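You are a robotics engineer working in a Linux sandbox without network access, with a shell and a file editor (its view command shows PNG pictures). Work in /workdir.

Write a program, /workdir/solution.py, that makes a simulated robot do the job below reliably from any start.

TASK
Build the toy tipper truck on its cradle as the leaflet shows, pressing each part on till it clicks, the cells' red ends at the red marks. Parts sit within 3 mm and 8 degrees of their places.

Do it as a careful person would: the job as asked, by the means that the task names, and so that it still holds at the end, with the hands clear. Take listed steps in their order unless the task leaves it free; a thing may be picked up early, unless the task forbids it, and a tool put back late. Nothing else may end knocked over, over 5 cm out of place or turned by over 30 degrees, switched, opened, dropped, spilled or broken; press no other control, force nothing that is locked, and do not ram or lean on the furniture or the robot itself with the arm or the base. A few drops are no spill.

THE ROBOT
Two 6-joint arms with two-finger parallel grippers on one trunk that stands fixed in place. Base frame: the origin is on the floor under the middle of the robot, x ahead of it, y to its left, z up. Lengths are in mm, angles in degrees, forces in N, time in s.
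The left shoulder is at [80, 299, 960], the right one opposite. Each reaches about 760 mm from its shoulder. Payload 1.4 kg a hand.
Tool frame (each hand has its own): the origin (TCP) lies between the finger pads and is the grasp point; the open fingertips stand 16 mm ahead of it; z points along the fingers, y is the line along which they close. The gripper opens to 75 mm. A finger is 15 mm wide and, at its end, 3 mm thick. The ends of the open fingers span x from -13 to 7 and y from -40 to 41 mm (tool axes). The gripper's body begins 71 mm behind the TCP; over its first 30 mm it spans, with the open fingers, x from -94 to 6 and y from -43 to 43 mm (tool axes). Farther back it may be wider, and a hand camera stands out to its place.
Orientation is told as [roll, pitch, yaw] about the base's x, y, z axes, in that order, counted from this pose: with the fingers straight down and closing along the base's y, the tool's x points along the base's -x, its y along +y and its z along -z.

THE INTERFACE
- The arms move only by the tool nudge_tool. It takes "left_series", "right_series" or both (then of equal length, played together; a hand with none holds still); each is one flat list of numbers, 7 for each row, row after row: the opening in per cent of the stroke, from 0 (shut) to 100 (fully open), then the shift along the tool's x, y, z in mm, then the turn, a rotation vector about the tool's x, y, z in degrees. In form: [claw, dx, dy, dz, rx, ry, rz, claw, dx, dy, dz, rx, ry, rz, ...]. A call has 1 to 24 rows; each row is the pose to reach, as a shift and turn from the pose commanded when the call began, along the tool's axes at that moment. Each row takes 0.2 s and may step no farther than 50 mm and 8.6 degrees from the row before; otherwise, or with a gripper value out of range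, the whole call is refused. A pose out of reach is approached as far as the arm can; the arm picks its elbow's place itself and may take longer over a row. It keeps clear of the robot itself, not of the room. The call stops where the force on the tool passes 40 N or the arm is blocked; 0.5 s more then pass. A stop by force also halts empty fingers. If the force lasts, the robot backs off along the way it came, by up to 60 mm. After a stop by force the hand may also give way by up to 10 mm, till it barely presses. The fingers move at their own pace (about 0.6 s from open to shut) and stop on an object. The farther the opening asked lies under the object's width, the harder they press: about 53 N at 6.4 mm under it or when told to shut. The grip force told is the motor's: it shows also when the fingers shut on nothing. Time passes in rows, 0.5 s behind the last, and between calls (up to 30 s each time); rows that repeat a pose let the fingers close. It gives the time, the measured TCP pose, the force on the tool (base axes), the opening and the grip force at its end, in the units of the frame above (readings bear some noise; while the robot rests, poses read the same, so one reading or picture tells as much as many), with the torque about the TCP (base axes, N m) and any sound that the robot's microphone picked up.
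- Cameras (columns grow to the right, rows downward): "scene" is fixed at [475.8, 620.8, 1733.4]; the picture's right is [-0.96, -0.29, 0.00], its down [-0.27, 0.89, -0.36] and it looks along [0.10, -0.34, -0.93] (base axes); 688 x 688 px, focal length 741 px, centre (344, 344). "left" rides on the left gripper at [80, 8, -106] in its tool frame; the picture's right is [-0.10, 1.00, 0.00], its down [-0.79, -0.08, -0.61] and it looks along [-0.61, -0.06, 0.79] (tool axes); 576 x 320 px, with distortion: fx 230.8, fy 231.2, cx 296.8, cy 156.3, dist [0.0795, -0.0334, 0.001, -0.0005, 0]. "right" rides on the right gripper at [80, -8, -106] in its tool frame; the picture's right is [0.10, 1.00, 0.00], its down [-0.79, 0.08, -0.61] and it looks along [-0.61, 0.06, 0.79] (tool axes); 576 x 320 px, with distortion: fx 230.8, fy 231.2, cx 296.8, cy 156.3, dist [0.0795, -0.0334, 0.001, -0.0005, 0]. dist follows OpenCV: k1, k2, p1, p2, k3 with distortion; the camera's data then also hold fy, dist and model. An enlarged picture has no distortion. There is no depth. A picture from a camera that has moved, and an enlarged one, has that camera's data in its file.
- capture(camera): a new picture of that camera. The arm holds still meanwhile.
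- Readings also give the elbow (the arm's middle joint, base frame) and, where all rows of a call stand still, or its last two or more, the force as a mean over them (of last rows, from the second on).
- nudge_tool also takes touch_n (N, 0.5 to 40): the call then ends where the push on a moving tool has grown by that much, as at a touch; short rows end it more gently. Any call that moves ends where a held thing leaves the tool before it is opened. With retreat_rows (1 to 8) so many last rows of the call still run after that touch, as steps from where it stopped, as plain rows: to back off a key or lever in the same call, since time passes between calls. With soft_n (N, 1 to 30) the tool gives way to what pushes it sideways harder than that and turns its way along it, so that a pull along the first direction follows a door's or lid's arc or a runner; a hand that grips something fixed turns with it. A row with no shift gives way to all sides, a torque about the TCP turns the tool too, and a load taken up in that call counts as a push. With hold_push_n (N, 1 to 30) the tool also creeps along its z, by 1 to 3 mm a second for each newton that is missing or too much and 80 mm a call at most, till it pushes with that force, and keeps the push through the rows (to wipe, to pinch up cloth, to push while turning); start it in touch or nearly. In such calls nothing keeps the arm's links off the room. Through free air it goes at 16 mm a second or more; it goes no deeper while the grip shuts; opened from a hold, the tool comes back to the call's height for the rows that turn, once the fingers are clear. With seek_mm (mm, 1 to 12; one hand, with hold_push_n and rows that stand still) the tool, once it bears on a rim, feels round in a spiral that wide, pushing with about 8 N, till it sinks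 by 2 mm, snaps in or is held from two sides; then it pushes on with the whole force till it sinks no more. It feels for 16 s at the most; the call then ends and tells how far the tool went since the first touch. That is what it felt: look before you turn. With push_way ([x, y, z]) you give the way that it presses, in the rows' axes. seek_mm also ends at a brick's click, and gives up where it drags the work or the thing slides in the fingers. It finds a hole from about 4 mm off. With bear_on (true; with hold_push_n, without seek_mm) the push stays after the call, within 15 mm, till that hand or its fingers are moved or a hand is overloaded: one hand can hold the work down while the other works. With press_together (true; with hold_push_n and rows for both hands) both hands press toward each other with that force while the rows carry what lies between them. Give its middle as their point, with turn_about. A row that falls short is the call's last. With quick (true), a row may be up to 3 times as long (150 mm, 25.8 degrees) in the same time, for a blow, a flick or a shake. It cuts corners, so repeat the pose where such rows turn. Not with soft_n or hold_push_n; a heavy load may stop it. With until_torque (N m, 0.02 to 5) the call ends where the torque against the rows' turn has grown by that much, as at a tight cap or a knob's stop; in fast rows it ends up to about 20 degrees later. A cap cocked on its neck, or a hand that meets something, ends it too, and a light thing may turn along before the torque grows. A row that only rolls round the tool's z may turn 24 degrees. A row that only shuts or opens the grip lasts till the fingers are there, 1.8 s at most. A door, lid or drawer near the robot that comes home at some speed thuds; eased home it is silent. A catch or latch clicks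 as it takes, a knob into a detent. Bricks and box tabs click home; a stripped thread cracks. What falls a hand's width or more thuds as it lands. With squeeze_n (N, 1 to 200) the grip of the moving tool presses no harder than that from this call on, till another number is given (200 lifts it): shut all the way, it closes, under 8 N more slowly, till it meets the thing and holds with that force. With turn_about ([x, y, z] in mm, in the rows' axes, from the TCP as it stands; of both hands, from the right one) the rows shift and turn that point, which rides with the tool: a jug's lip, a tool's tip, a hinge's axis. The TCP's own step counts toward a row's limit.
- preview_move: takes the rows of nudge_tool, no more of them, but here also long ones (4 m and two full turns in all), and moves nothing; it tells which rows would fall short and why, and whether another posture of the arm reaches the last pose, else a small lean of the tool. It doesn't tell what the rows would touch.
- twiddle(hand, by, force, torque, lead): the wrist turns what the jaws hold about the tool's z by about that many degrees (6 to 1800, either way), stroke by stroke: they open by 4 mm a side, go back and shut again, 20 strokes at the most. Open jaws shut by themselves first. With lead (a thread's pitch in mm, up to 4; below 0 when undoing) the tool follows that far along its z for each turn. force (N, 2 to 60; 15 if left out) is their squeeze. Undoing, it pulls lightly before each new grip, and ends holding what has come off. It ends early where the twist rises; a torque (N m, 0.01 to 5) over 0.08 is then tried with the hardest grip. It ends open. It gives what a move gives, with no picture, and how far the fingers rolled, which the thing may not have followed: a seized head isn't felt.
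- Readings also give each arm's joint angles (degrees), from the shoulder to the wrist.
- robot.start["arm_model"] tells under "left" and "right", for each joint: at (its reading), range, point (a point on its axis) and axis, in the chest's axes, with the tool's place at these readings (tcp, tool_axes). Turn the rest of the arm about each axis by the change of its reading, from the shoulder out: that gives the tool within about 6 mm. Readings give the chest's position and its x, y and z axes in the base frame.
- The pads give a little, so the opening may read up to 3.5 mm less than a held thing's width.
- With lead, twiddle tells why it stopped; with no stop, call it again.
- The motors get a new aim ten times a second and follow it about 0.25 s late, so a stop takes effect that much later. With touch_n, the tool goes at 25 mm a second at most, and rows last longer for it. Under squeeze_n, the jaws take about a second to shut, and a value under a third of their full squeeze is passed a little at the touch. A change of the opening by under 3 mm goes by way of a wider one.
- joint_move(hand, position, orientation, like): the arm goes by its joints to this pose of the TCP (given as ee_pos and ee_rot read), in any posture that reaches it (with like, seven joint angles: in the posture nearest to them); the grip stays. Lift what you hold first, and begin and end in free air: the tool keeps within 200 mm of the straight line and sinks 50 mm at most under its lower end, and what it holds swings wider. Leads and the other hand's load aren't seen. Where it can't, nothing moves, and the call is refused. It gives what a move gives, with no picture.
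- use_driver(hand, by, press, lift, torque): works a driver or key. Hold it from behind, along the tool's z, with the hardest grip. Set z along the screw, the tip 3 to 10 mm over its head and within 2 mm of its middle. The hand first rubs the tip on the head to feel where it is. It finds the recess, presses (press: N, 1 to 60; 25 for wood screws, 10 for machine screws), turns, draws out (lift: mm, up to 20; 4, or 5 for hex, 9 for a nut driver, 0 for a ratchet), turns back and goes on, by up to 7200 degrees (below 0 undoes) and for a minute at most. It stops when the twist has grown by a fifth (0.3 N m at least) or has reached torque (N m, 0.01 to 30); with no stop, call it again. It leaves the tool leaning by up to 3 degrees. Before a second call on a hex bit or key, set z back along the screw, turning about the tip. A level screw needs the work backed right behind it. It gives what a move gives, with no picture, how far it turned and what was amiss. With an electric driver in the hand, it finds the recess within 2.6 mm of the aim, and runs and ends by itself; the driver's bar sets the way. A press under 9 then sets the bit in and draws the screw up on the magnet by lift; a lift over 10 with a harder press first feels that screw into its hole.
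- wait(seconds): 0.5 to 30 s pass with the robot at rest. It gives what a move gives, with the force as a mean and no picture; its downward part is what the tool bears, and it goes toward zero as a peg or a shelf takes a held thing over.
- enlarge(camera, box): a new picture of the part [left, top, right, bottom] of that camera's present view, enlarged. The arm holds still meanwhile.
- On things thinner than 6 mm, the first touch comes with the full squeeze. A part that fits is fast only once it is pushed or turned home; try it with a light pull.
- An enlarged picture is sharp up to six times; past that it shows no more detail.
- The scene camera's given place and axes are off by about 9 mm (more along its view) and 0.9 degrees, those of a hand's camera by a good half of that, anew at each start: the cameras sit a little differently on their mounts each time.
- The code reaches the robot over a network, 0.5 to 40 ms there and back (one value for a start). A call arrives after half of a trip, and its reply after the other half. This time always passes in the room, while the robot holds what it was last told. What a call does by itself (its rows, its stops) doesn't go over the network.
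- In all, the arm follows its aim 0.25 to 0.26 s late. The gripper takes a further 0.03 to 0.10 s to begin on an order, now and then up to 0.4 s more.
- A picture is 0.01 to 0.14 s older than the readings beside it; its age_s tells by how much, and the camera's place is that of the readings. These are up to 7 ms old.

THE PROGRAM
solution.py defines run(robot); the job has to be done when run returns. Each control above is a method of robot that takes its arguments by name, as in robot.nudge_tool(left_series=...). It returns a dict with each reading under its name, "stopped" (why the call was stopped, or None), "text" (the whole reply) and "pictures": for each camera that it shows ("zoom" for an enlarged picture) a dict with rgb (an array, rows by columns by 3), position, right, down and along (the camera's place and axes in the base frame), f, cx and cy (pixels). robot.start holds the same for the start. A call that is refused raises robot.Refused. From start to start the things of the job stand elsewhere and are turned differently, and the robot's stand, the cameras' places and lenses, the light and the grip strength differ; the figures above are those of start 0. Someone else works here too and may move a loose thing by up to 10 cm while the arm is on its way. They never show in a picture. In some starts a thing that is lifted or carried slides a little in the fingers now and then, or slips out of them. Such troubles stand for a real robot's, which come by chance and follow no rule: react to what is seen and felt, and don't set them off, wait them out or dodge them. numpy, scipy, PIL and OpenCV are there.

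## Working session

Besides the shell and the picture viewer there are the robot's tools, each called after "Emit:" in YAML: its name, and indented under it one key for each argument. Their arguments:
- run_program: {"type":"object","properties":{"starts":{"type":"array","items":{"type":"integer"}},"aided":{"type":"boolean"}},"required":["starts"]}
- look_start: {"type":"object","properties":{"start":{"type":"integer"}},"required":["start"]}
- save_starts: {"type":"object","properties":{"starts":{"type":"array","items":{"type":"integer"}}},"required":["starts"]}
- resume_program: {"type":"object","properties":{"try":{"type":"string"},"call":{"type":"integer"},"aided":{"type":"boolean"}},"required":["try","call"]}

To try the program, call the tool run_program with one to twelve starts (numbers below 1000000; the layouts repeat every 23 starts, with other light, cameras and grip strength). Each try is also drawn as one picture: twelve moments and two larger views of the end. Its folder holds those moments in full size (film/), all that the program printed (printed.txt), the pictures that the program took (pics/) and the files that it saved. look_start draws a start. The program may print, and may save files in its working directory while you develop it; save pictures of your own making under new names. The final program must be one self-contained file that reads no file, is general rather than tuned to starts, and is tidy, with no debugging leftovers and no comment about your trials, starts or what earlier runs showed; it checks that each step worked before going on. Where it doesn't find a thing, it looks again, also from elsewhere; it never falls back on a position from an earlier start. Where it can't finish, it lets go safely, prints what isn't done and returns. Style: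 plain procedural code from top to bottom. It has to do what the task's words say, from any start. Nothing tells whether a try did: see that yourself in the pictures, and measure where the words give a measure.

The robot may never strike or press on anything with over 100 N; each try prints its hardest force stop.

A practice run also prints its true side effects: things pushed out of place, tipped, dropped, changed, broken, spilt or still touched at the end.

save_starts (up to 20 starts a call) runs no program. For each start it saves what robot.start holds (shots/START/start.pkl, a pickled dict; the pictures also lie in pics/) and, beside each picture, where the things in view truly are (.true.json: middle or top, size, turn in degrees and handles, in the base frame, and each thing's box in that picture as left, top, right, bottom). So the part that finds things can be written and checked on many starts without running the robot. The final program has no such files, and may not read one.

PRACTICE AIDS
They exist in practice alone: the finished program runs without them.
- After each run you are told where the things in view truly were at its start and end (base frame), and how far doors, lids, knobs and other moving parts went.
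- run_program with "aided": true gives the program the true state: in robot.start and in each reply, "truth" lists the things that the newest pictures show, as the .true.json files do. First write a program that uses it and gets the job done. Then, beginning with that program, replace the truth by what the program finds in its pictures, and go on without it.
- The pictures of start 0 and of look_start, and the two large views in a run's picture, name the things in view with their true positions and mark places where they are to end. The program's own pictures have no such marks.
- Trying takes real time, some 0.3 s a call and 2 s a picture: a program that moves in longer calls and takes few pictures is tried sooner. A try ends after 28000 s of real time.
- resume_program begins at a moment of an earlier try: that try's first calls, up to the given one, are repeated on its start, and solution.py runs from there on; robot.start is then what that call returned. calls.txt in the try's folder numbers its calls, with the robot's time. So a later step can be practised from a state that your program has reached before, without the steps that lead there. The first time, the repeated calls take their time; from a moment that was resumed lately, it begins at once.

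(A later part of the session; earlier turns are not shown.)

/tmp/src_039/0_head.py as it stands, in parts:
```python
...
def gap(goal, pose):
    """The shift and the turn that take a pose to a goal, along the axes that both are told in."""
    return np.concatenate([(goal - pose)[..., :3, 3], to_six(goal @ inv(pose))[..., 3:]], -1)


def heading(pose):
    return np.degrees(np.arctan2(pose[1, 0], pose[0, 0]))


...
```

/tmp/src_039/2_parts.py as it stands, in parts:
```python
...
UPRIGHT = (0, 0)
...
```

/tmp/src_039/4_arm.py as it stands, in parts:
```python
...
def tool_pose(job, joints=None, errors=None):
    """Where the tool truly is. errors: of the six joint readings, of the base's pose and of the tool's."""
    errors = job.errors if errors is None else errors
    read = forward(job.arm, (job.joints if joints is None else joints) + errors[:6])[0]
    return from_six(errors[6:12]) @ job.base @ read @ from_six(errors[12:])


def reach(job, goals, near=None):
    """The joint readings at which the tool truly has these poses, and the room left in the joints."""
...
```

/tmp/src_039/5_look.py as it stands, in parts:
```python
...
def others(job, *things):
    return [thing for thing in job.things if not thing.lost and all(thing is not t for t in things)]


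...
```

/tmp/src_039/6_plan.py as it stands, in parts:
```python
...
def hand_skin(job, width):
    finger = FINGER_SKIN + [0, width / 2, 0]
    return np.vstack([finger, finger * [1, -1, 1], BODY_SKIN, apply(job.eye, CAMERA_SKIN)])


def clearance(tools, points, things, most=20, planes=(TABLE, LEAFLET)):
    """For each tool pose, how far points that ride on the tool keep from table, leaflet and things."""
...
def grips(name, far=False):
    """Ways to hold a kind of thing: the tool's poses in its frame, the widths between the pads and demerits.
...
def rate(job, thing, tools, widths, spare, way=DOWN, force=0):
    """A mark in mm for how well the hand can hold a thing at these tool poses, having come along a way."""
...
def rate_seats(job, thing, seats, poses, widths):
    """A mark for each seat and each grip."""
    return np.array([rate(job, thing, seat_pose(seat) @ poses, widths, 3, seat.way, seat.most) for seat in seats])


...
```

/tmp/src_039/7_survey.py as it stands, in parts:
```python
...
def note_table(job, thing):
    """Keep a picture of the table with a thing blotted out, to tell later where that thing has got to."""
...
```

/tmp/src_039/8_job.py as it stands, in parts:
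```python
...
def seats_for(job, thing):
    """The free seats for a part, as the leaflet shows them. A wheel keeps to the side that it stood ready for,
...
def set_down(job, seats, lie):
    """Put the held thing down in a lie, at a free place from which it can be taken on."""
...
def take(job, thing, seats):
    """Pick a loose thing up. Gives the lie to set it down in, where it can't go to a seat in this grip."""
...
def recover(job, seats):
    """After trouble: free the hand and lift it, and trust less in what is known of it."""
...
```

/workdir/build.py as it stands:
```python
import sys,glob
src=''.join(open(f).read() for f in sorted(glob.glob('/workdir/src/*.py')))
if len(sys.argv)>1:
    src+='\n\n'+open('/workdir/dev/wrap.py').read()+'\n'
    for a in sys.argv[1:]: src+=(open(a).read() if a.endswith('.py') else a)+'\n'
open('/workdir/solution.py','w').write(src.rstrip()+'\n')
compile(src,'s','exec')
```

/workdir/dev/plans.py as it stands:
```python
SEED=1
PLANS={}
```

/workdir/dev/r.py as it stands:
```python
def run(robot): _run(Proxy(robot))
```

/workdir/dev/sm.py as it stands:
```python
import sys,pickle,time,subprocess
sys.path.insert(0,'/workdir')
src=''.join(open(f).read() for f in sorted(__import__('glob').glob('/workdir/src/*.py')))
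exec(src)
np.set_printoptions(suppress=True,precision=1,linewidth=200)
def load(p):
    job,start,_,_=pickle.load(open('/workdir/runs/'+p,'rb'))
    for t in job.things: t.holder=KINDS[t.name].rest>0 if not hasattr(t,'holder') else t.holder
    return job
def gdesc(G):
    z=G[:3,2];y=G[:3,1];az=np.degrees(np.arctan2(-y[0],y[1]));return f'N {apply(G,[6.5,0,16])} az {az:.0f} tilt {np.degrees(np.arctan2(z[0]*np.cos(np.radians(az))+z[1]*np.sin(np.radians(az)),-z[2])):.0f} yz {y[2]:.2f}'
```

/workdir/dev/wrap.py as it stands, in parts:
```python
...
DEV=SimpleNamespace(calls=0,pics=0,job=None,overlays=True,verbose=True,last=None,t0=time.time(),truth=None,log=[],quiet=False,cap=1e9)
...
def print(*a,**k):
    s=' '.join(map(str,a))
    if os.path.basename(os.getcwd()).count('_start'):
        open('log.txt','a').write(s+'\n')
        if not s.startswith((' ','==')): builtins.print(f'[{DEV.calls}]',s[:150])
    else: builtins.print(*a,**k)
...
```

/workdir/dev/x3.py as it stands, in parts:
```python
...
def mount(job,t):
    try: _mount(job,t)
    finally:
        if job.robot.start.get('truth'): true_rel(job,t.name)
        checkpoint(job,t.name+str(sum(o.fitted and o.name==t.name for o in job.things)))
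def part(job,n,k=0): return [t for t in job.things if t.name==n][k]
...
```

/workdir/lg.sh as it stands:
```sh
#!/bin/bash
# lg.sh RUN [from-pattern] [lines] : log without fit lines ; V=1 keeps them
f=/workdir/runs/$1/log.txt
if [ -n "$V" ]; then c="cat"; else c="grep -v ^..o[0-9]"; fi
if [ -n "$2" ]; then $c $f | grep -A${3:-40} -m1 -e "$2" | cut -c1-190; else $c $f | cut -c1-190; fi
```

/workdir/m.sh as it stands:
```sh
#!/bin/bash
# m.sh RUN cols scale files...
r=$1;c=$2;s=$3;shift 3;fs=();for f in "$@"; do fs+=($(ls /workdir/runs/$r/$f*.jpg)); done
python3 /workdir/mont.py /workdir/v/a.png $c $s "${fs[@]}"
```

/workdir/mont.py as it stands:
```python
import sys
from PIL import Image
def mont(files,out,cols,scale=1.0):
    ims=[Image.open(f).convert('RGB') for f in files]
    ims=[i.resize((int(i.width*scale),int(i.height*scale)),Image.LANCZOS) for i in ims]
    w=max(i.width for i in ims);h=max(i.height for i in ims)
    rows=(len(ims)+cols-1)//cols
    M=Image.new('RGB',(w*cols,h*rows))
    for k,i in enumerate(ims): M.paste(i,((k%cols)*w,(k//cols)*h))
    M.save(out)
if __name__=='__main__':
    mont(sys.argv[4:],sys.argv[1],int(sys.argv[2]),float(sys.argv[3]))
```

```bash
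cd /workdir; ls runs/039_start4 | grep -v '^o' | tr '\n' ' '; V=1 ./lg.sh 039_start4 "CK axle" 200 | grep -v '^ press\[' | cut -c1-150 | sed -n 1,130p
```

```text
calls.txt ch0145.jpg ch0301.jpg ck_axle1.pkl ck_chassis1.pkl ck_gearbox0.pkl ck_ready.pkl ck_seek151.pkl ck_seek311.pkl film film.png log.txt ms0151.jpg ms0151.pk ms0311.jpg ms0311.pk pics printed.txt sf0146.jpg sf0151.jpg sf0302.jpg sf0303.jpg sf0304.jpg sf0305.jpg sf0311.jpg solution.py == CK axle1 call 121 clock 227.4 real 358
 choose_grip[125] gearbox at [ -57.6 -189.4   11.6] h 79 up [0. 0. 1.]: N [-6.   0.  12.5] az -0 tilt 20 lie (0, 0) 
  o049 locate share 0.46 n 285 d [-2.5 -3.8 -1.1 -0.4  0.3 -0.9] 0.7s
  o050 locate share 0.42 n 303 d [ 0.7  0.2 -2.1 -0.3 -0.6 -1.1] 0.8s
 grasp[135] True width 24.9 in hand [ 0.1  0.  -0.2  0.   0.3  0. ] q [ -9.5  50.9  78.6  48.4  71.4 -67.1] 20s
  o051 locate share 0.52 n 367 d [ 0.2  0.6 -0.4 -0.3 -0.1  0.1] 0.5s
  o052 locate share 0.55 n 360 d [ 0.4  1.2 -1.  -0.7 -0.5 -0.5] 0.9s
  [138] stopped in row 10 (left hand): the held thing left the tool; the commanded pose is now the measured one
gearbox: the gearbox left the fingers
 changes [3566]
 spot_fallen[146] ['1.02 [ -27. -209.   12.] [-0.  0. -1.]', '0.96 [ -29. -223.   24.] [1. 0. 0.]']
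  o053 locate_hand share 0.30 n 756 d [-6.5  0.8 -0.5 -0.   0.2  0.5] 0.6s
  o054 locate_hand share 0.32 n 758 d [-8.7  2.3 -1.6  0.1 -0.  -0. ] 0.5s
 look_over N [ -19.4 -224.1   65.7] az 145 tilt 24
 spot_fallen[151] ['1.02 [ -27. -209.   12.] [-0.  0. -1.]', '0.92 [ -27. -209.   12.] [0. 0. 1.]']
  o0 second 0.88 [ -29. -209.   12.] [-0.  0. -1.] h 83
  o0 second 0.70 [ -31. -221.   24.] [1. 0. 0.] h 82
  o0 second 0.90 [ -29. -209.   12.] [0. 0. 1.] h 82
  o0 second 0.66 [ -31. -221.   24.] [1. 0. 0.] h -96
  o0 second 0.71 [ -32. -220.   24.] [1. 0. 0.] h -5
  o0 second 0.71 [ -33. -234.   12.] [-0.  0. -1.] h -99
  o0 second 0.47 [ -47. -220.   11.] [ 0.2 -0.1 -1. ] h 177
  o0 second 0.60 [ -30. -223.   24.] [1. 0. 0.] h 172
  o0 second 0.88 [ -29. -209.   12.] [-0.  0. -1.] h 82
  o0 second 0.90 [ -29. -209.   12.] [0. 0. 1.] h 82
  o0 second 0.58 [ -41. -213.   12.] [0. 0. 1.] h -9
  o0 second 0.72 [ -43. -217.   12.] [-0.  0. -1.] h 151
  o0 second 0.38 [ -29. -227.   24.] [1. 0. 0.] h -32
  o0 second 0.71 [ -29. -227.   24.] [1. 0. 0.] h 61
 make_sure[151] 1.90 [ -29. -209.   12.] up [-0.  0. -1.] 39s
  SEEK[151] gearbox lost False at [ -29.2 -208.7   11.6] up [-0.  0. -1.] h 82 65s TRUE []
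== CK seek151 call 151 clock 290.7 real 469
 choose_grip[151] gearbox at [ -29.2 -208.7   11.6] h 82 up [-0.  0. -1.]: W N [ -31.7 -227.5   12.7] az 82 tilt 48 lie (0, 180) 
  o055 locate share 0.38 n 318 d [-0.3 -3.4  0.8 -0.3  0.1  1.4] 0.7s
  o056 locate share 0.45 n 316 d [ 1.8  1.8  0.1 -0.1 -0.4 -2. ] 0.8s
  o057 locate share 0.48 n 316 d [-0.2 -0.2  0.2  0.2  0.6  1.5] 1.0s
 grasp[163] True width 24.9 in hand [-2.  -0.  -0.5 -0.  -0.3 -0. ] q [-20.6  40.5 107.8  20.7  44.6 -67.4] 31s
  o058 locate share 0.47 n 362 d [-0.   0.3  0.2 -0.1 -0.5  0.1] 0.4s
  o059 locate share 0.52 n 298 d [ 0.8  3.  -0.3 -6.5  1.9 -0.4] 0.7s
  o060 locate share 0.44 n 362 d [-0.   0.  -0.  -0.1  0.1  0.1] 0.4s
  o061 locate share 0.46 n 330 d [ 2.   1.5  0.1  2.  -6.4  0. ] 0.7s
 go_in[174] off [ 1.1 -0.4 -0.8] 
 set_down[178] (0, 180) tool N [  94.6 -205.1   51.4] az -156 tilt 48 37s
 choose_grip[178] gearbox at [  77.  -213.8   11.6] h -156 up [-0.  0. -1.]: W N [  90.6 -207.8   22. ] az -156 tilt -39 lie (0, -90) 
  o062 locate share 0.37 n 289 d [ 0.9 -4.4  0.1  0.1  0.1 -0.9] 0.6s
  o063 locate share 0.41 n 301 d [ 1.5 -2.3 -0.1  0.1 -0.1 -2.9] 0.7s
 grasp[190] True width 25.1 in hand [0.4 0.  0.8 0.  0.1 0. ] q [-13.7  60.2  79.2  72.   59.5  45.8] 24s
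  o064 locate share 0.41 n 336 d [-0.1 -0.2 -0.1  0.1 -0.2  0.4] 0.4s
  o065 locate share 0.44 n 333 d [-0.1 -0.2 -0.7  0.9 -1.3  0.5] 1.2s
  o066 locate share 0.35 n 340 d [-0.1  0.6  0.1 -1.4 -0.3 -0.2] 0.6s
  o067 locate share 0.41 n 342 d [ 0.4  0.9  0.  -2.   0.4  0.5] 0.8s
 go_in[200] off [-0.8 -0.9  0.2] 
 set_down[204] (0, -90) tool N [  82.9 -209.6   50.2] az -156 tilt 51 34s
 choose_grip[204] gearbox at [  77.  -213.8   24. ] h 24 up [1. 0. 0.]: W N [  76.9 -213.9   18.7] az -156 tilt -36 lie (0, 0) 
  o068 locate share 0.29 n 299 d [-3.3 -6.9 -0.8 -0.2  0.5  1.8] 1.0s
  o069 locate share 0.27 n 321 d [ 0.2 -0.2 -0.3  0.1  0.9 -0.1] 0.9s
 grasp[214] True width 24.5 in hand [ 0.1 -0.  -1.  -0.  -1.3  0. ] q [-15.7  59.3  79.7  70.   61.8  48. ] 21s
  o070 locate share 0.22 n 390 d [ 1.7  1.3  0.4 -0.3 -0.   0. ] 0.5s
  o071 locate share 0.28 n 384 d [ 2.7  1.7 -1.7 -0.  -2.2  0. ] 0.6s
  o072 locate share 0.29 n 379 d [ 1.8  1.5  2.8  1.  -2.5 -0. ] 0.5s
  o073 locate share 0.28 n 386 d [-0.3 -0.1 -0.3  0.4 -0.1 -0. ] 0.4s
  o074 locate share 0.34 n 379 d [-3.2 -0.3 -0.4  0.6  0.2  0.2] 0.7s
 go_in[225] off [ 1.9 -0.3 -1.4] 
 set_down[229] (0, 0) tool N [  67.9 -212.1   55.3] az 180 tilt 56 42s
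 choose_grip[229] gearbox at [  77.  -213.8   11.6] h 0 up [0. 0. 1.]: N [ 3.  -0.  12.5] az 180 tilt 52 lie None 
  o075 locate share 0.28 n 362 d [-2.2 -1.9  0.  -0.4  0.6  0.8] 0.9s
  o076 locate share 0.30 n 341 d [ 6.3  0.6 -0.9  0.2  0.6 -0.5] 0.7s
  o077 locate share 0.31 n 321 d [ 0.4 -0.8 -1.7 -0.4 -0.6 -0.8] 0.8s
 grasp[240] True width 24.9 in hand [-2.9  0.  -0.6  0.   0.5 -0. ] q [ 20.6  28.3 138.7  -9.5 136.9  52.2] 24s
  o078 locate share 0.28 n 386 d [ 0.2 -0.4 -0.2 -0.1  0.1 -0.2] 0.4s
  o079 locate share 0.38 n 403 d [ 1.8 -0.3  3.1 -1.3  6.6 -0.4] 0.7s
  o080 locate share 0.29 n 408 d [-0.1 -0.  -0.5 -0.1 -1.2 -0. ] 0.6s
  o081 locate share 0.33 n 386 d [-2.6  0.   3.8  1.4  8.1 -0.7] 0.8s
 go_in[249] off [-2.9  1.8  4. ] 
 set_down[253] (0, 0) tool N [  63.6 -210.4   51.9] az -179 tilt 49 33s
 choose_grip[253] gearbox at [  77.  -213.8   11.6] h 0 up [0. 0. 1.]: N [ 3.  -0.  12.5] az 180 tilt 52 lie None 
  o082 locate share 0.27 n 348 d [-11.5   3.1   0.2  -0.5  -1.1   0.7] 0.8s
  o083 locate share 0.32 n 337 d [ 3.8 -0.6 -1.1 -0.   2.3  0.5] 0.7s
  o084 locate share 0.30 n 334 d [ 3.  -0.5 -1.6 -0.6 -1.  -1.4] 0.8s
 grasp[266] True width 24.7 in hand [ 0.4  0.  -1.8  0.   0.9 -0. ] q [ 19.1  29.2 135.8  -8.  136.7  51.4] 29s
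  o085 locate share 0.26 n 392 d [ 0.1 -0.5 -0.  -0.1 -0.4 -0.3] 0.5s
  o086 locate share 0.30 n 408 d [ 2.1 -0.1  4.3 -0.7  8.1 -0.8] 0.6s
  o087 locate_hand share 0.28 n 600 d [-0.3  1.8  1.8  0.4  0.2 -0.1] 0.5s
  o088 locate_hand share 0.31 n 593 d [-2.1  2.9  1.2 -0.2  0.3 -0.6] 0.5s
  o089 locate_truck share 0.27 n 558 d [-0.1  0.1 -0.   0.  -0.  -0.3] 0.3s
  o090 locate share 0.22 n 308 d [ 0.1  0.  -0.3 -0.1 -0.6  0. ] 0.5s
  o091 locate share 0.32 n 324 d [ 5.3  0.2  5.2  0.3  9.  -1. ] 0.7s
  o092 locate_hand share 0.33 n 932 d [-0.4  0.1 -0.2 -0.1  0.1 -0. ] 0.5s
  o093 locate_hand share 0.42 n 926 d [-1.4  1.1 -0.5 -0.7  0.3 -0.5] 0.5s
  o094 locate_truck share 0.43 n 868 d [-0.1  0.  -0.   0.  -0.  -0.1] 0.4s
gearbox: the gearbox lies badly in the fingers
  o095 locate share 0.23 n 410 d [-0.2 -0.1  0.5  0.2  1.2  0.1] 0.5s
  o096 locate share 0.32 n 400 d [-1.8  0.1  4.3  1.6  8.3 -0.2] 0.8s
 go_in[286] off [-10.8   5.   13.6] 
 set_down[290] (0, 0) tool N [  53.4 -208.4   57.9] az -178 tilt 40 49s
 choose_grip[290] gearbox at [  77.  -213.8   11.6] h 0 up [0. 0. 1.]: N [ 3.  -0.  12.5] az 180 tilt 52 lie None 
  o097 locate share 0.23 n 340 d [-13.1   5.7   2.2  -0.3  -0.7   3.4] 0.8s
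gearbox: the gearbox isn't where it was
 changes [2999, 1955, 201, 63]
 spot_fallen[302] ['0.42 [ -90. -182.   12.] [-0.  0. -1.]', '0.41 [ -86. -198.   24.] [1. 0. 0.]']
 spot_fallen[303] ['0.98 [  42. -211.   24.] [1. 0. 0.]', '0.95 [  55. -211.   12.] [-0.  0. -1.]']
 spot_fallen[304] ['0.36 [-78. -27.  82.] [ 1.  0. -0.]', '0.35 [-88. -22.  69.] [-0.  0.  1.]']
 spot_fallen[305] ['0.11 [ 47. -22.  85.] [ 1.  -0.1 -0.1]']
  o098 locate_hand share 0.27 n 427 d [ 4.  -2.9  0.3 -0.1 -0.9  0.6] 0.9s
  o099 locate_hand share 0.32 n 432 d [ 5.3 -3.2 -1.9  0.6 -0.8  0.9] 0.7s
 look_over N [  40.1 -205.    67.3] az 136 tilt 6
 spot_fallen[311] ['0.96 [  55. -211.   12.] [-0.  0. -1.]', '0.91 [  56. -210.   12.] [0. 0. 1.]']
  o0 second 0.46 [  42. -209.   24.] [ 1.  -0.   0.2] h 8
  o0 second 0.74 [  55. -209.   12.] [-0.  0. -1.] h 3
  o0 second 0.64 [  42. -210.   24.] [1. 0. 0.] h -177
  o0 second 0.75 [  54. -209.   12.] [0. 0. 1.] h 4
  o0 second 0.66 [  41. -212.   24.] [1. 0. 0.] h -88
  o0 second 0.79 [  30. -211.   12.] [-0.  0. -1.] h -177
  o0 second 0.69 [  41. -212.   24.] [1. 0. 0.] h 93
  o0 second 0.34 [  53. -210.   11.] [-0.2  0.   1. ] h -179
  o0 second 0.74 [  55. -209.   12.] [-0.  0. -1.] h 3
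  o0 second 0.75 [  54. -209.   12.] [0. 0. 1.] h 4
  o0 second 0.79 [  30. -211.   12.] [-0.  0. -1.] h -177
  o0 second 0.74 [  40. -196.   12.] [-0.  0. -1.] h 92
  o0 second 0.78 [  30. -211.   12.] [-0.  0. -1.] h -177
  o0 second 0.72 [  58. -197.   12.] [0. 0. 1.] h -82
 make_sure[311] 1.71 [  55. -209.   12.] up [-0.  0. -1.] 36s
  SEEK[311] gearbox lost False at [  54.6 -209.2   11.6] up [-0.  0. -1.] h 3 99s TRUE []
== CK seek311 call 311 clock 585.3 real 963
 choose_grip[311] gearbox at [  54.6 -209.2   11.6] h 3 up [-0.  0. -1.]: W N [  49.2 -209.5   12. ] az -177 tilt 54 lie (0, -90) 
  o100 locate share 0.40 n 378 d [-1.4  5.3  1.5 -0.1  0.3 -0.4] 0.8s
  o101 locate share 0.42 n 296 d [-1.5  0.3 -0.4 -0.3  0.5  0.1] 0.7s
 grasp[321] True width 24.6 in hand [-0.1  0.   1.2  0.  -0.2  0. ] q [ 17.6  31.2 133.4  -9.6 137.3  50. ] 27s
  o102 locate share 0.40 n 370 d [ 0.   0.1 -0.  -0.2  0.2  0. ] 0.3s
  o103 locate share 0.42 n 361 d [-0.3  0.1 -0.  -0.3  0.2  0.2] 0.6s
```

```bash
cd /workdir; ./m.sh 039_start4 3 0.8 sf0146 ms0151 sf0311 ms0311 ch0145 ch0301; grep -n -B1 -A3 "^15[0-9] \|^16[0-4] " runs/039_start4/calls.txt | head -5; ls runs/039_start4/pics | grep png | sed -n 40,100p | tr '\n' ' '
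```

```text
149-149 290.7 s joint_move
150:150 290.8 s enlarge
151:151 292.3 s enlarge
152:152 310.8 s nudge_tool
153:153 314.6 s nudge_tool
113_zoom.png 116_zoom.png 122_zoom.png 123_zoom.png 127_zoom.png 134_zoom.png 140_zoom.png 152_zoom.png 158_zoom.png 162_zoom.png 166_zoom.png 175_zoom.png 176_zoom.png 181_zoom.png 182_zoom.png 187_zoom.png 191_zoom.png 194_zoom.png 198_zoom.png 204_zoom.png 218_zoom.png 224_zoom.png 227_zoom.png 232_zoom.png 246_zoom.png 250_zoom.png 253_zoom.png 258_zoom.png 271_zoom.png 274_zoom.png 277_zoom.png 280_zoom.png 284_zoom.png 296_zoom.png 300_zoom.png 305_zoom.png 308_zoom.png 312_zoom.png 313_zoom.png 320_zoom.png 335_zoom.png 343_zoom.png 344_zoom.png 345_zoom.png 346_zoom.png 348_zoom.png 353_zoom.png 354_zoom.png 360_zoom.png 364_zoom.png 367_zoom.png 372_zoom.png 386_zoom.png 
```

View /workdir/v/a.png

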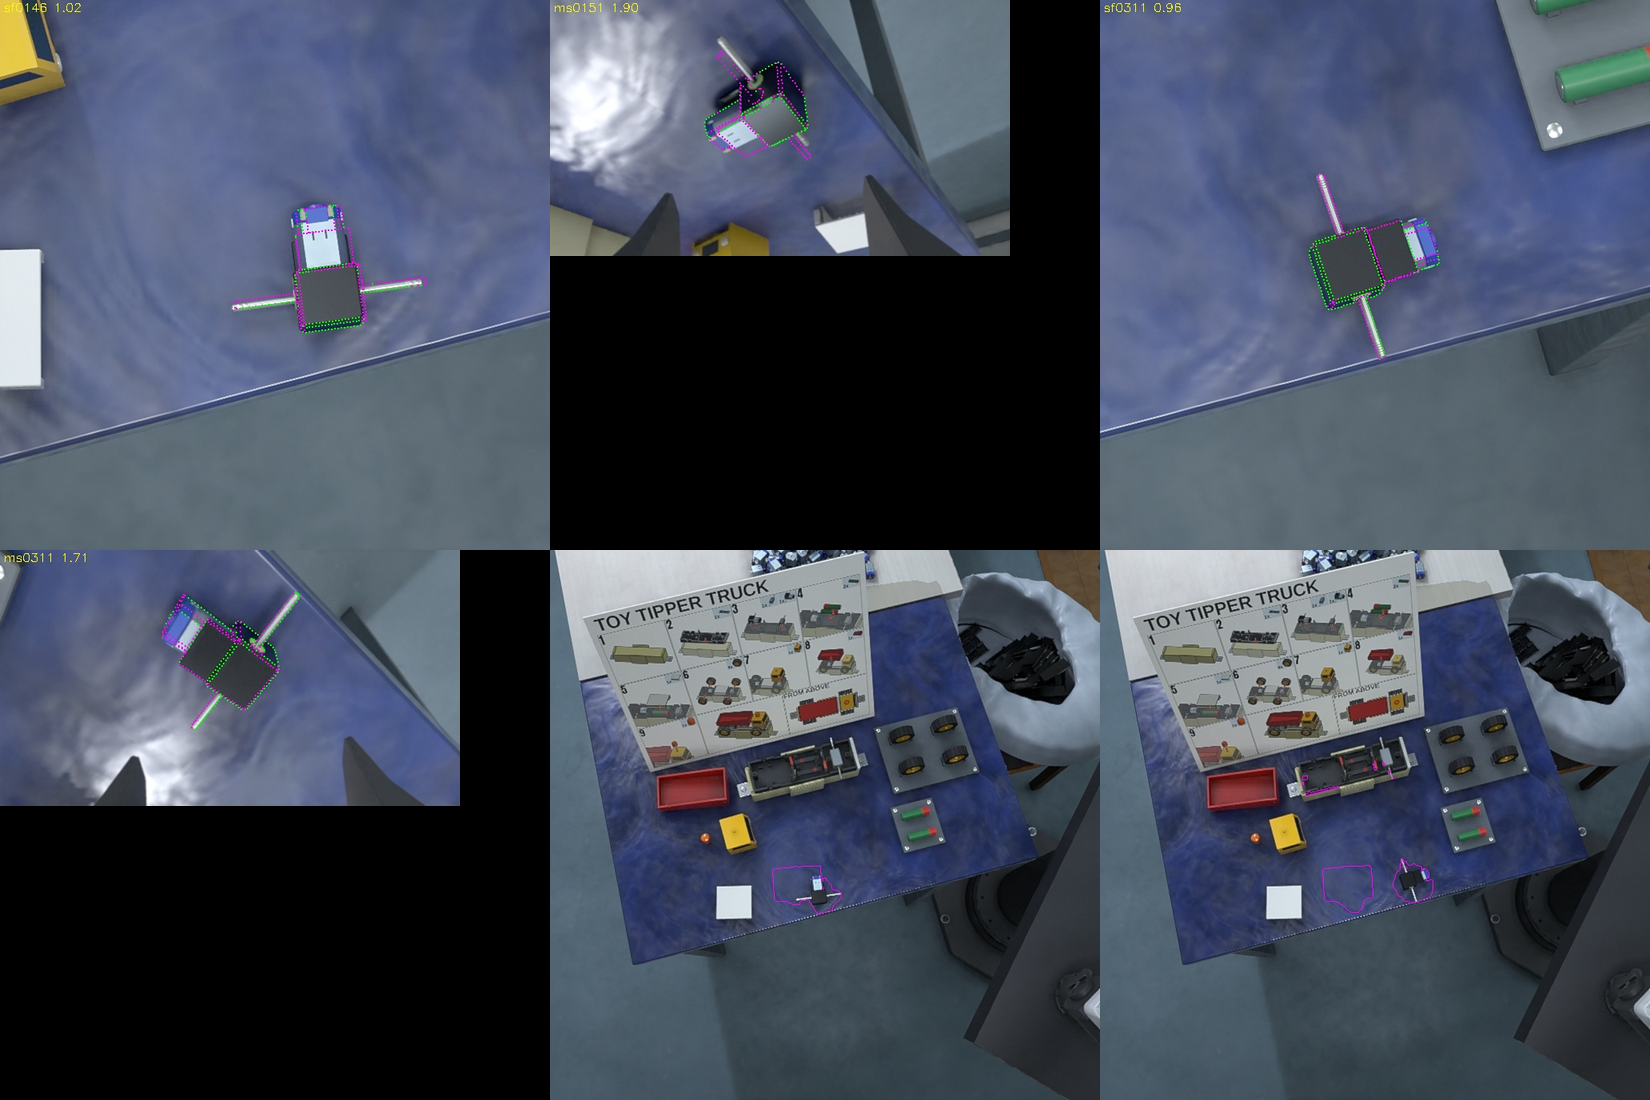

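```bash
cd /workdir; cat > /tmp/t5.py <<'E'
exec(open('/workdir/dev/sm.py').read())
job=load('039_start11/ck_stuck553.pkl')
for t in job.things:
    if not t.fitted: print(t.name,t.pose[:3,3],round(heading(t.pose)),t.lost,t.taken)
print(job.errors,job.joints)
t=[t for t in job.things if t.name=='cab'][0];seats=seats_for(job,t)
poses,widths,dem=grips('cab',True)
here=rate(job,t,t.pose@poses,widths,8)
J,room=reach(job,t.pose@poses)
cl=clearance(t.pose@poses,hand_skin(job,60),others(job,t),8)
for p,h,j,r,c in zip(poses,here,J,room,cl): print(gdesc(p),round(h,1),j,round(r,1),round(c,1))
print(rate_seats(job,t,seats,poses,widths))
E
python3 /tmp/t5.py
```

```text
cab [-186.1  -54.    -0. ] 7 False False
bed [-212.6   17.6    0. ] 3 False False
beacon [-297.5  -75.6    0. ] 146 False False
holder [ 172.8 -161.8    0. ] 0 False False
holder [ 172.7 -123.2    0. ] 0 False False
holder [269.1  19.3   0. ] 0 False False
holder [188.8 -41.2   0. ] 0 False False
holder [269.2 -41.2   0. ] 0 False False
holder [188.8  19.3   0. ] 0 False False
[ -0.6  -0.2   0.2   2.   -1.3  -3.1 -11.3  17.9  -5.5  -0.9  -0.1   0.5  -0.6  -0.5  -0.4   0.3   0.4   0.2] [  2.9  55.1  56.5  25.9 125.   49.8]
N [ 4. -0. 30.] az 180 tilt 10 yz 0.00 -99.0 [ -4.6  58.6  56.9 401.6  99.3  49.6] -99.0 8.0
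N [ 4. -0. 30.] az 180 tilt 14 yz 0.00 -99.0 [ -3.7  61.1  52.5 403.2 102.   50.1] -99.0 8.0
N [ 4. -0. 30.] az 180 tilt 18 yz 0.00 -99.0 [ -2.8  46.2  81.3 380.3 105.1  50.3] -99.0 8.0
N [ 4. -0. 30.] az 180 tilt 22 yz 0.00 -99.0 [ -1.9  34.5 107.5 353.9 108.3  50.5] -99.0 8.0
N [ 4. -0. 30.] az 180 tilt 26 yz 0.00 -99.0 [ -0.8  35.4 141.9 296.4 112.   50.5] -99.0 8.0
N [ 4. -0. 30.] az 180 tilt 30 yz 0.00 -99.0 [  0.1 129.9  17.8 151.3 114.2  48.8] -99.0 8.0
N [ 4. -0. 30.] az 180 tilt 34 yz 0.00 -99.0 [  0.8  95.1  17.8  70.6 117.4  49.8] -99.0 7.9
N [ 4. -0. 30.] az 180 tilt 38 yz 0.00 -99.0 [  1.8  87.6  17.8  59.8 120.8  49.8] -99.0 0.8
N [ 4. -0. 30.] az 180 tilt 42 yz 0.00 -99.0 [  2.8  83.   17.8  50.1 124.3  49.5] -99.0 -4.3
N [ 4. -0. 30.] az 180 tilt 46 yz 0.00 -5.9 [  3.8  74.1  35.8  36.4 127.6  48.6] 13.9 -5.9
N [ 4. -0. 30.] az 180 tilt 50 yz 0.00 -4.8 [  4.7  70.4  45.3  27.6 131.   47.4] 23.5 -4.8
N [ 4. -0. 30.] az 180 tilt 54 yz 0.00 -4.1 [  5.6  68.1  52.4  19.6 134.3  45.8] 30.5 -3.4
N [ 4. -0. 30.] az 180 tilt 58 yz 0.00 -3.4 [  6.5  66.7  58.1  11.8 137.5  43.9] 33.9 -2.3
N [ 4. -0. 30.] az 180 tilt 62 yz 0.00 -2.4 [  7.3  65.9  62.9   3.9 140.6  41.4] 30.7 -2.4
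N [ 4. -0. 30.] az 180 tilt 66 yz 0.00 -4.2 [  8.1  65.7  66.9  -4.4 143.6  38.3] 27.8 -4.2
N [-4.  0. 30.] az -0 tilt 10 yz 0.00 -99.0 [  -4.4   42.1   88.3  391.2   76.8 -128.7] -99.0 8.0
N [-4.  0. 30.] az -0 tilt 14 yz 0.00 -99.0 [  -5.7   40.    92.3  389.6   72.4 -130.2] -99.0 8.0
N [-4.  0. 30.] az -0 tilt 18 yz 0.00 -99.0 [  -6.9   38.5   95.3  388.8   68.1 -131.9] -99.0 8.0
N [-4.  0. 30.] az -0 tilt 22 yz 0.00 -99.0 [  -7.1   53.6   65.9  414.6   67.4 -135.7] -99.0 8.0
N [-4.  0. 30.] az -0 tilt 26 yz 0.00 -99.0 [  -8.2   52.3   68.7  414.5   63.5 -138.2] -99.0 8.0
N [-4.  0. 30.] az -0 tilt 30 yz 0.00 -99.0 [  -9.3   51.4   71.1  414.8   59.8 -140.9] -99.0 8.0
N [-4.  0. 30.] az -0 tilt 34 yz 0.00 -99.0 [ -10.4   50.8   73.   415.5   56.3 -143.8] -99.0 8.0
N [-4.  0. 30.] az -0 tilt 38 yz 0.00 -99.0 [ -11.4   50.6   74.6  416.5   53.  -147. ] -99.0 8.0
N [-4.  0. 30.] az -0 tilt 42 yz 0.00 -99.0 [ -12.3   50.7   75.8  417.9   49.9 -150.4] -99.0 8.0
N [-4.  0. 30.] az -0 tilt 46 yz 0.00 -99.0 [ -13.2   51.    76.7  419.6   47.1 -154. ] -99.0 8.0
N [-4.  0. 30.] az -0 tilt 50 yz 0.00 -99.0 [ -13.9   51.7   77.2  421.7   44.5 -157.8] -99.0 8.0
N [-4.  0. 30.] az -0 tilt 54 yz 0.00 -99.0 [ -14.6   52.6   77.5  423.9   42.1 -161.8] -99.0 8.0
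N [-4.  0. 30.] az -0 tilt 58 yz 0.00 -99.0 [ -15.3   53.3   78.4  425.3   40.  -165.9] -99.0 8.0
N [-4.  0. 30.] az -0 tilt 62 yz 0.00 -99.0 [ -15.8   54.4   78.8  427.2   38.2 -170.2] -99.0 8.0
N [-4.  0. 30.] az -0 tilt 66 yz 0.00 -99.0 [ -16.4   55.5   79.7  428.6   36.2 -174.7] -99.0 -2.4
N [16. -0. 30.] az 180 tilt 50 yz 0.00 -2.2 [  5.7  68.2  49.7  26.2 131.6  48.5] 27.9 -2.2
N [16. -0. 30.] az 180 tilt 52 yz 0.00 -2.4 [  6.2  67.1  53.   22.4 133.2  47.8] 31.2 -2.4
N [16. -0. 30.] az 180 tilt 54 yz 0.00 -2.4 [  6.7  66.3  56.   18.7 134.9  47. ] 34.1 -2.4
N [16. -0. 30.] az 180 tilt 56 yz 0.00 -2.5 [  7.1  65.6  58.7  14.9 136.6  46.1] 34.8 -2.5
N [16. -0. 30.] az 180 tilt 58 yz 0.00 -3.1 [  7.6  65.1  61.2  11.2 138.2  45.1] 33.1 -3.1
N [16. -0. 30.] az 180 tilt 60 yz 0.00 -3.3 [  8.   64.7  63.5   7.4 139.8  43.9] 31.5 -3.3
N [16. -0. 30.] az 180 tilt 62 yz 0.00 -4.0 [  8.4  64.5  65.6   3.5 141.4  42.6] 30.0 -4.0
N [16. -0. 30.] az 180 tilt 64 yz 0.00 -4.0 [  8.9  64.3  67.6  -0.5 142.9  41.2] 28.4 -4.0
N [16. -0. 30.] az 180 tilt 66 yz 0.00 -4.2 [  9.3  64.4  69.4  -4.6 144.4  39.5] 26.9 -4.2
[[-96.    0.3   1.2   1.8   2.3   2.8   3.2   3.5   3.8   4.1   4.4   4.6   4.9   5.1   5.3 -96.  -99.  -99.  -99.  -99.  -99.  -99.  -99.  -99.  -99.  -99.  -99.  -99.  -99.  -99.    4.4   4.5
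    4.6   4.7   4.8   4.9   5.    5.1   5.2]]
```

```bash
cd /workdir; grep -c "left the fingers" runs/03[1-9]*/log.txt | grep -v ":0"; grep -h "left the fingers\|isn't where\|was moved" runs/03[159]*/log.txt | sort | uniq -c; ./lg.sh 039_start11 "CK cell2" 40 | grep -v '^ press\[' | cut -c1-200
```

```text
runs/031_start1/log.txt:1
runs/033_start1/log.txt:2
runs/033_start26/log.txt:7
runs/033_start28/log.txt:6
runs/034_start1/log.txt:1
runs/034_start25/log.txt:3
runs/034_start49/log.txt:5
runs/034_start51/log.txt:4
runs/035_start71/log.txt:4
runs/039_start4/log.txt:1
      1 axle: the axle isn't where it was
      1 axle: the axle left the fingers
      1 beacon: the beacon left the fingers
      3 bed: the bed isn't where it was
      1 cell: the cell isn't where it was
      1 cell: the cell left the fingers
      1 cover: the cover isn't where it was
      1 cover: the cover left the fingers
      2 gearbox: the gearbox isn't where it was
      1 gearbox: the gearbox left the fingers
      6 wheel: the wheel isn't where it was
      1 wheel: the wheel left the fingers
      1 wheel: the wheel was moved
== CK cell2 call 289 clock 511.5 real 874
 choose_grip[293] cover at [-193.4 -144.6    9.8] h 25 up [0. 0. 1.]: N [ 6. -0.  9.] az 180 tilt 34 lie (0, 0) 
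cover: the cover isn't where it was
 changes [6972]
 spot_fallen[314] ['1.18 [-187. -163.   27.] [0. 1. 0.]', '1.09 [-185. -164.   27.] [0. 1. 0.]']
 look_over N [-156.5 -176.1   74.1] az 146 tilt 45
 spot_fallen[319] ['1.18 [-186. -163.   27.] [0. 1. 0.]', '0.40 [-182. -113.   42.] [-0.1  0.2  1. ]']
 make_sure[319] 2.05 [-190. -162.   27.] up [0. 1. 0.] 35s
  SEEK[319] cover lost False at [-190.3 -161.5   27. ] up [0. 1. 0.] h 25 64s TRUE []
== CK seek319 call 319 clock 578.0 real 984
 choose_grip[319] cover at [-190.3 -161.5   27. ] h 25 up [0. 1. 0.]: W N [-187.3 -167.8   18.8] az 115 tilt 54 lie (0, 0) 
 grasp[331] True width 56.8 in hand [-1.4 -0.  -1.4 -0.   0.1  0. ] q [-20.5  49.4  96.1 -14.6  60.  -22.2] 35s
 go_in[343] off [-0.5  0.5  2. ] 
 set_down[347] (0, 0) tool N [  41.8 -166.6   61.1] az -115 tilt -36 48s
 choose_grip[347] cover at [  39.8 -178.2    9.8] h 156 up [0. 0. 1.]: N [-6.  0.  9.] az -0 tilt 34 lie None 
 grasp[358] True width 53.5 in hand [-1.8  0.  -1.1  0.  -0.2  0. ] q [  8.6  25.2 131.3  -9.3 107.2  28.9] 23s
 offer[370] 10 calls aside [0. 0. 0.] miss [ 0.6 -0.1 -0.3  0.1  0.1 -0.2] q [ 20.7  56.4  55.6  50.  121.4  65.4] 49s
 go_in[371] off [-0.5  0.6  1.2] 
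  [372] heard: snap
 press_home[372] clicked True read [-0.4  1.3  4.7] 
== CK cover1 call 375 clock 685.3 real 1163
 choose_grip[379] wheel at [188.8 -41.3  27.5] h 0 up [0. 0. 1.]: N [-0. -4. -5.] az 90 tilt 36 lie None 
 grasp[389] True width 42.2 in hand [-0.5 -0.  -0.7  0.   0.1  0. ] q [ 29.6  29.  120.5  -6.9  82.1  -8.7] 25s
 offer[403] 12 calls aside [0. 0. 0.] miss [ 0.4 -0.1  0.7  0.6 -0.  -0. ] q [ 11.2  33.9 105.6   6.4  71.1 -24.6] 46s
 go_in[404] off [ 0.6 -1.5 -0.7] 
  [406] heard: snap
 press_home[406] clicked True read [ 2.1 -8.2  3.1] 
== CK wheel1 call 409 clock 741.9 real 1260
 choose_grip[413] wheel at [188.8  19.3  27.5] h 1 up [0. 0. 1.]: N [-0. -4. -5.] az 90 tilt 32 lie None 
 grasp[418] False width 59.6  9s
 choose_grip[418] wheel at [186.8  19.4  27.5] h -180 up [-0. -0.  1.]: N [ 0.  -5.5 -5. ] az -90 tilt 44 lie None 
 grasp[430] True width 42.6 in hand [-2.3  0.   0.4  0.   0.   0. ] q [ 30.8  37.  113.2 -17.3  80.2  -5.9] 20s
 offer[456] 24 calls aside [0. 0. 0.] miss [-0.6  0.6  1.6  0.4  0.2  0.2] q [  6.7  64.1  53.1  22.   68.  -27.9] 92s
 go_in[457] off [0.2 1.  1.8] 
  [459] heard: snap
```

```bash
cd /workdir; V=1 ./lg.sh 039_start11 "CK cell2" 14 | cut -c1-200; sed -n 290,310p runs/039_start11/calls.txt | tr '\n' ';'; head -16 runs/039_start11/log.txt; ls runs/039_start11 | grep -v ^o | tr '\n' ' '; ls runs/039_start11 | grep -c ^o
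```

```text
== CK cell2 call 289 clock 511.5 real 874
 choose_grip[293] cover at [-193.4 -144.6    9.8] h 25 up [0. 0. 1.]: N [ 6. -0.  9.] az 180 tilt 34 lie (0, 0) 
  o129 locate share 0.58 n 281 d [ 0.9 -0.8  0.6 -0.2 -0.4 -0.2] 0.8s
  o130 locate share 0.15 n 283 d [-3.4 -0.9  2.2 -0.1 -0.1 -1. ] 0.7s
cover: the cover isn't where it was
 changes [6972]
 spot_fallen[314] ['1.18 [-187. -163.   27.] [0. 1. 0.]', '1.09 [-185. -164.   27.] [0. 1. 0.]']
  o131 locate_hand share 0.31 n 334 d [ 2.   0.3 -1.5  0.2 -0.5 -0. ] 0.6s
  o132 locate_hand share 0.33 n 330 d [ 2.6  0.  -2.6  0.4 -0.7  0.3] 0.3s
 look_over N [-156.5 -176.1   74.1] az 146 tilt 45
 spot_fallen[319] ['1.18 [-186. -163.   27.] [0. 1. 0.]', '0.40 [-182. -113.   42.] [-0.1  0.2  1. ]']
  o0 second 0.87 [-190. -162.   27.] [0. 1. 0.] h 25
  o0 second 0.23 [-188. -172.   31.] [-0.   1.  -0.2] h -156
  o0 second 0.21 [-181. -170.   31.] [-0.   1.  -0.2] h -158
  o0 second 0.68 [-184. -166.   29.] [-1.  0.  0.] h -60
290 516.2 s nudge_tool;291 518.9 s nudge_tool;292 519.7 s joint_move;293 519.7 s enlarge;294 521.9 s nudge_tool;295 526.5 s nudge_tool;296 528.2 s nudge_tool;297 528.9 s joint_move;298 529.0 s enlarge;299 531.2 s nudge_tool;300 533.3 s nudge_tool;301 535.5 s nudge_tool;302 537.6 s nudge_tool;303 539.7 s nudge_tool;304 541.9 s nudge_tool;305 544.0 s nudge_tool;306 544.0 s enlarge;307 546.0 s nudge_tool;308 548.0 s nudge_tool;309 548.7 s joint_move;310 553.4 s nudge_tool;  o001 find_cradle share 0.53 n 899 d [-0.1 -1.2 -2.1  0.   0.  -0. ] 0.9s
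 spot cell 1.79 [ 172.8 -161.8] h 0
 spot cell 1.82 [ 172.7 -123.2] h 0
 spot bed 1.60 [-212.6   17.6] h 3
 spot cab 1.42 [-181.2  -61.3] h 8
 spot cover 1.59 [-193.4 -144.6] h 25
 spot beacon 1.62 [-297.5  -75.6] h 0
 spot axle 1.56 [  36.8 -174.3] h 73
 spot chassis 1.51 [-24.1 -80.6] h -2
 spot wheel 1.19 [188.8  19.3] h 1
 spot wheel 1.27 [269.1  19.3] h 1
 spot wheel 1.17 [188.8  19.3] h 1
 spot wheel 1.29 [188.8 -41.2] h 0
 spot wheel 1.17 [188.8  19.3] h 1
 spot wheel 1.29 [269.2 -41.2] h 0
 spot wheel 1.17 [188.8  19.3] h 1
calls.txt ch0313.jpg ck_axle1.pkl ck_cab0.pkl ck_cell1.pkl ck_cell2.pkl ck_chassis1.pkl ck_cover1.pkl ck_gearbox1.pkl ck_ready.pkl ck_seek319.pkl ck_stuck553.pkl ck_stuck556.pkl ck_wheel1.pkl ck_wheel2.pkl ck_wheel3.pkl ck_wheel4.pkl film film.png log.txt ms0319.jpg ms0319.pk pics printed.txt sf0314.jpg sf0319.jpg solution.py 242
```

```bash
cd /workdir; ./m.sh 039_start11 2 1.1 o129 o130 ch0313 ms0319
```

```text
(no output)
```

View /workdir/v/a.png

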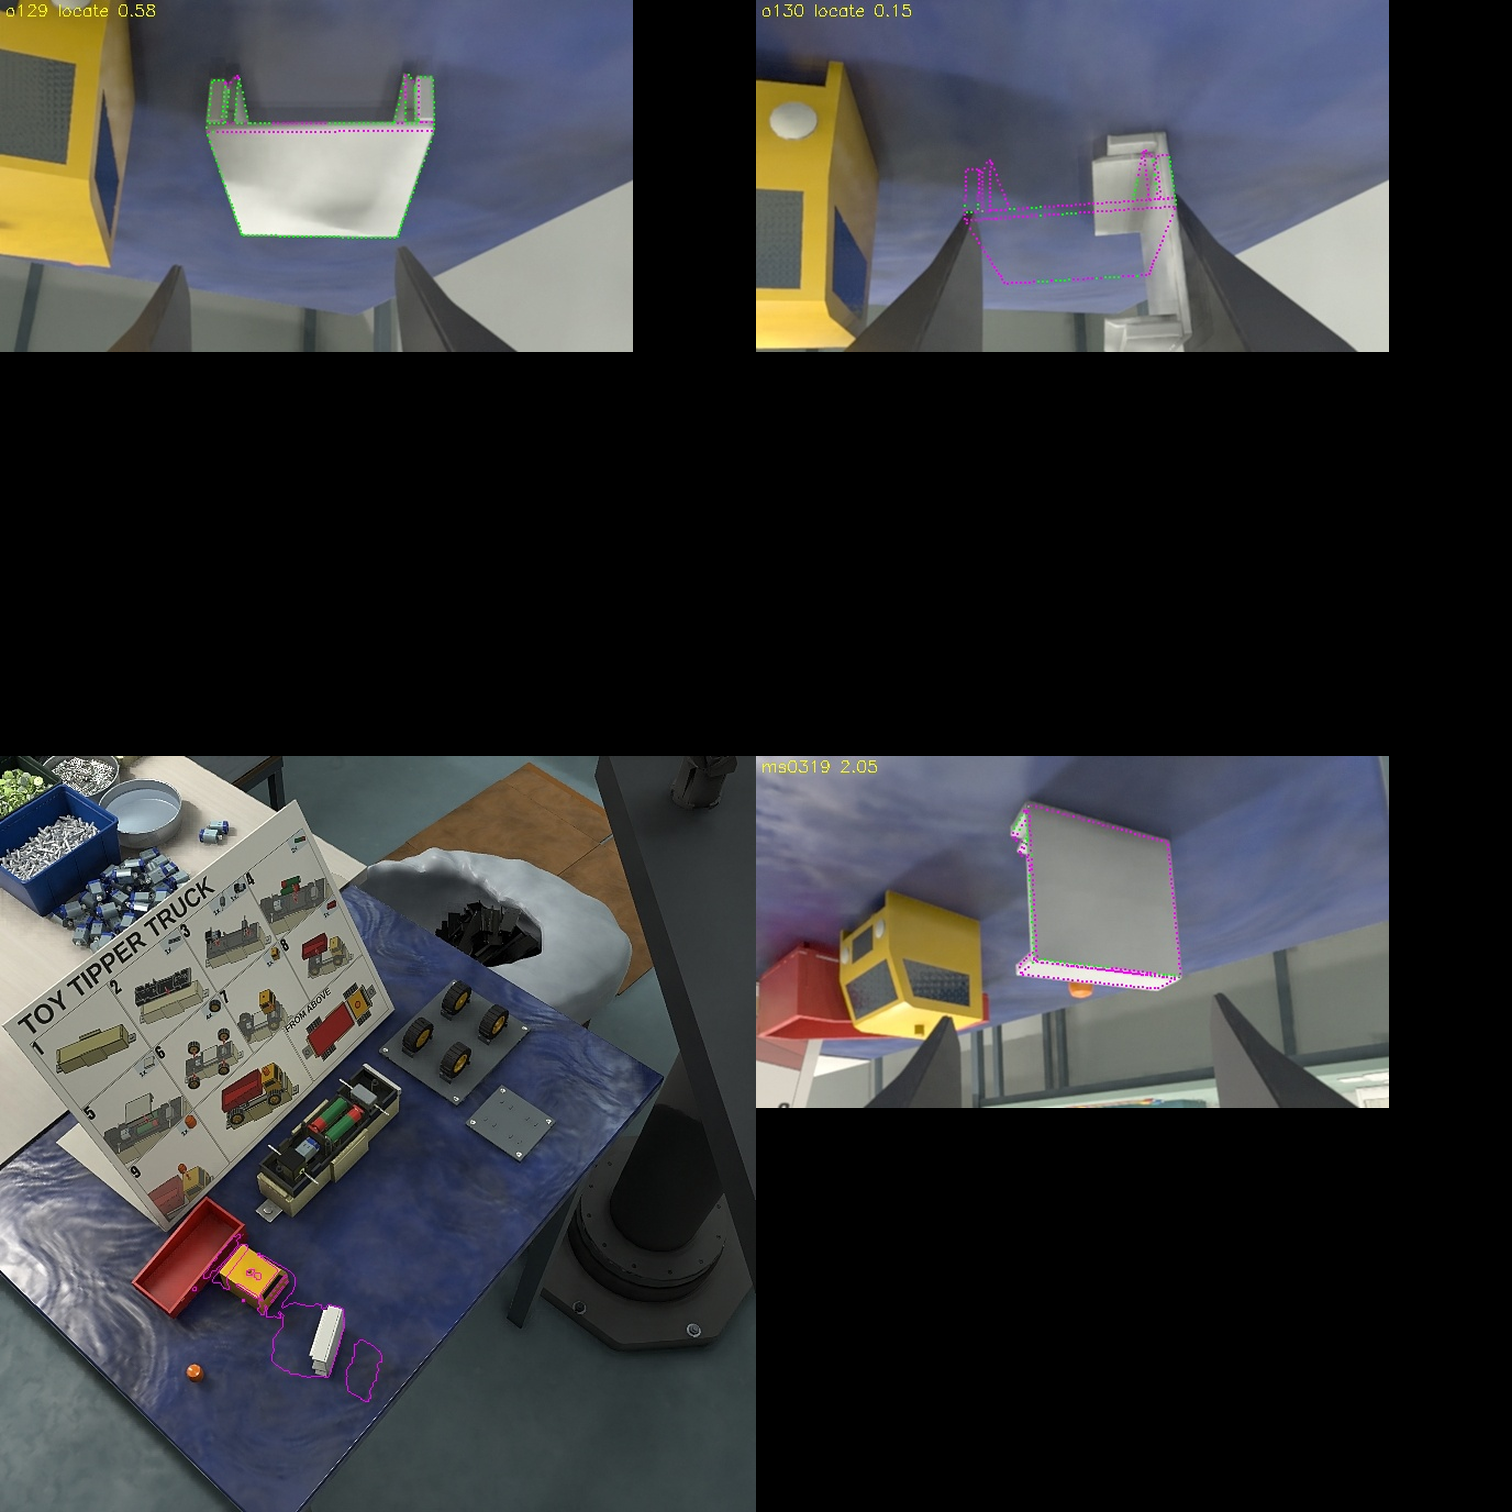

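```bash
cd /workdir; cat > dev/g.py <<'E'
_settle=settle
def settle(job,goal,way,across,along,*a):
    _s=send
    def s(job,c,*a,**k):
        _s(job,c,*a,**k);print(f'  settle[{DEV.calls}] off {-gap(goal,tool_pose(job))} lead {c[-1]-job.joints} F {job.force} w {job.width} e {job.joints[2]:.0f}')
    globals()['send']=s
    try: return _settle(job,goal,way,across,along,*a)
    finally: globals()['send']=_s
def build_truck(job):
    mount(job,part(job,'chassis'))
    for n in ('axle','gearbox'): part(job,n).fitted=False
    for n in ('cover','cab'):
        t=part(job,n);seats=seats_for(job,t)
        try:
            note_table(job,t)
            for _ in range(2):
                if not job.held: lie=take(job,t,seats)
            set_down(job,seats,UPRIGHT)
        except Trouble as e:
            print(n,e);recover(job,[])
E
python3 build.py dev/x3.py dev/plans.py dev/f1.py dev/g.py dev/r.py
```

```text
(no output)
```

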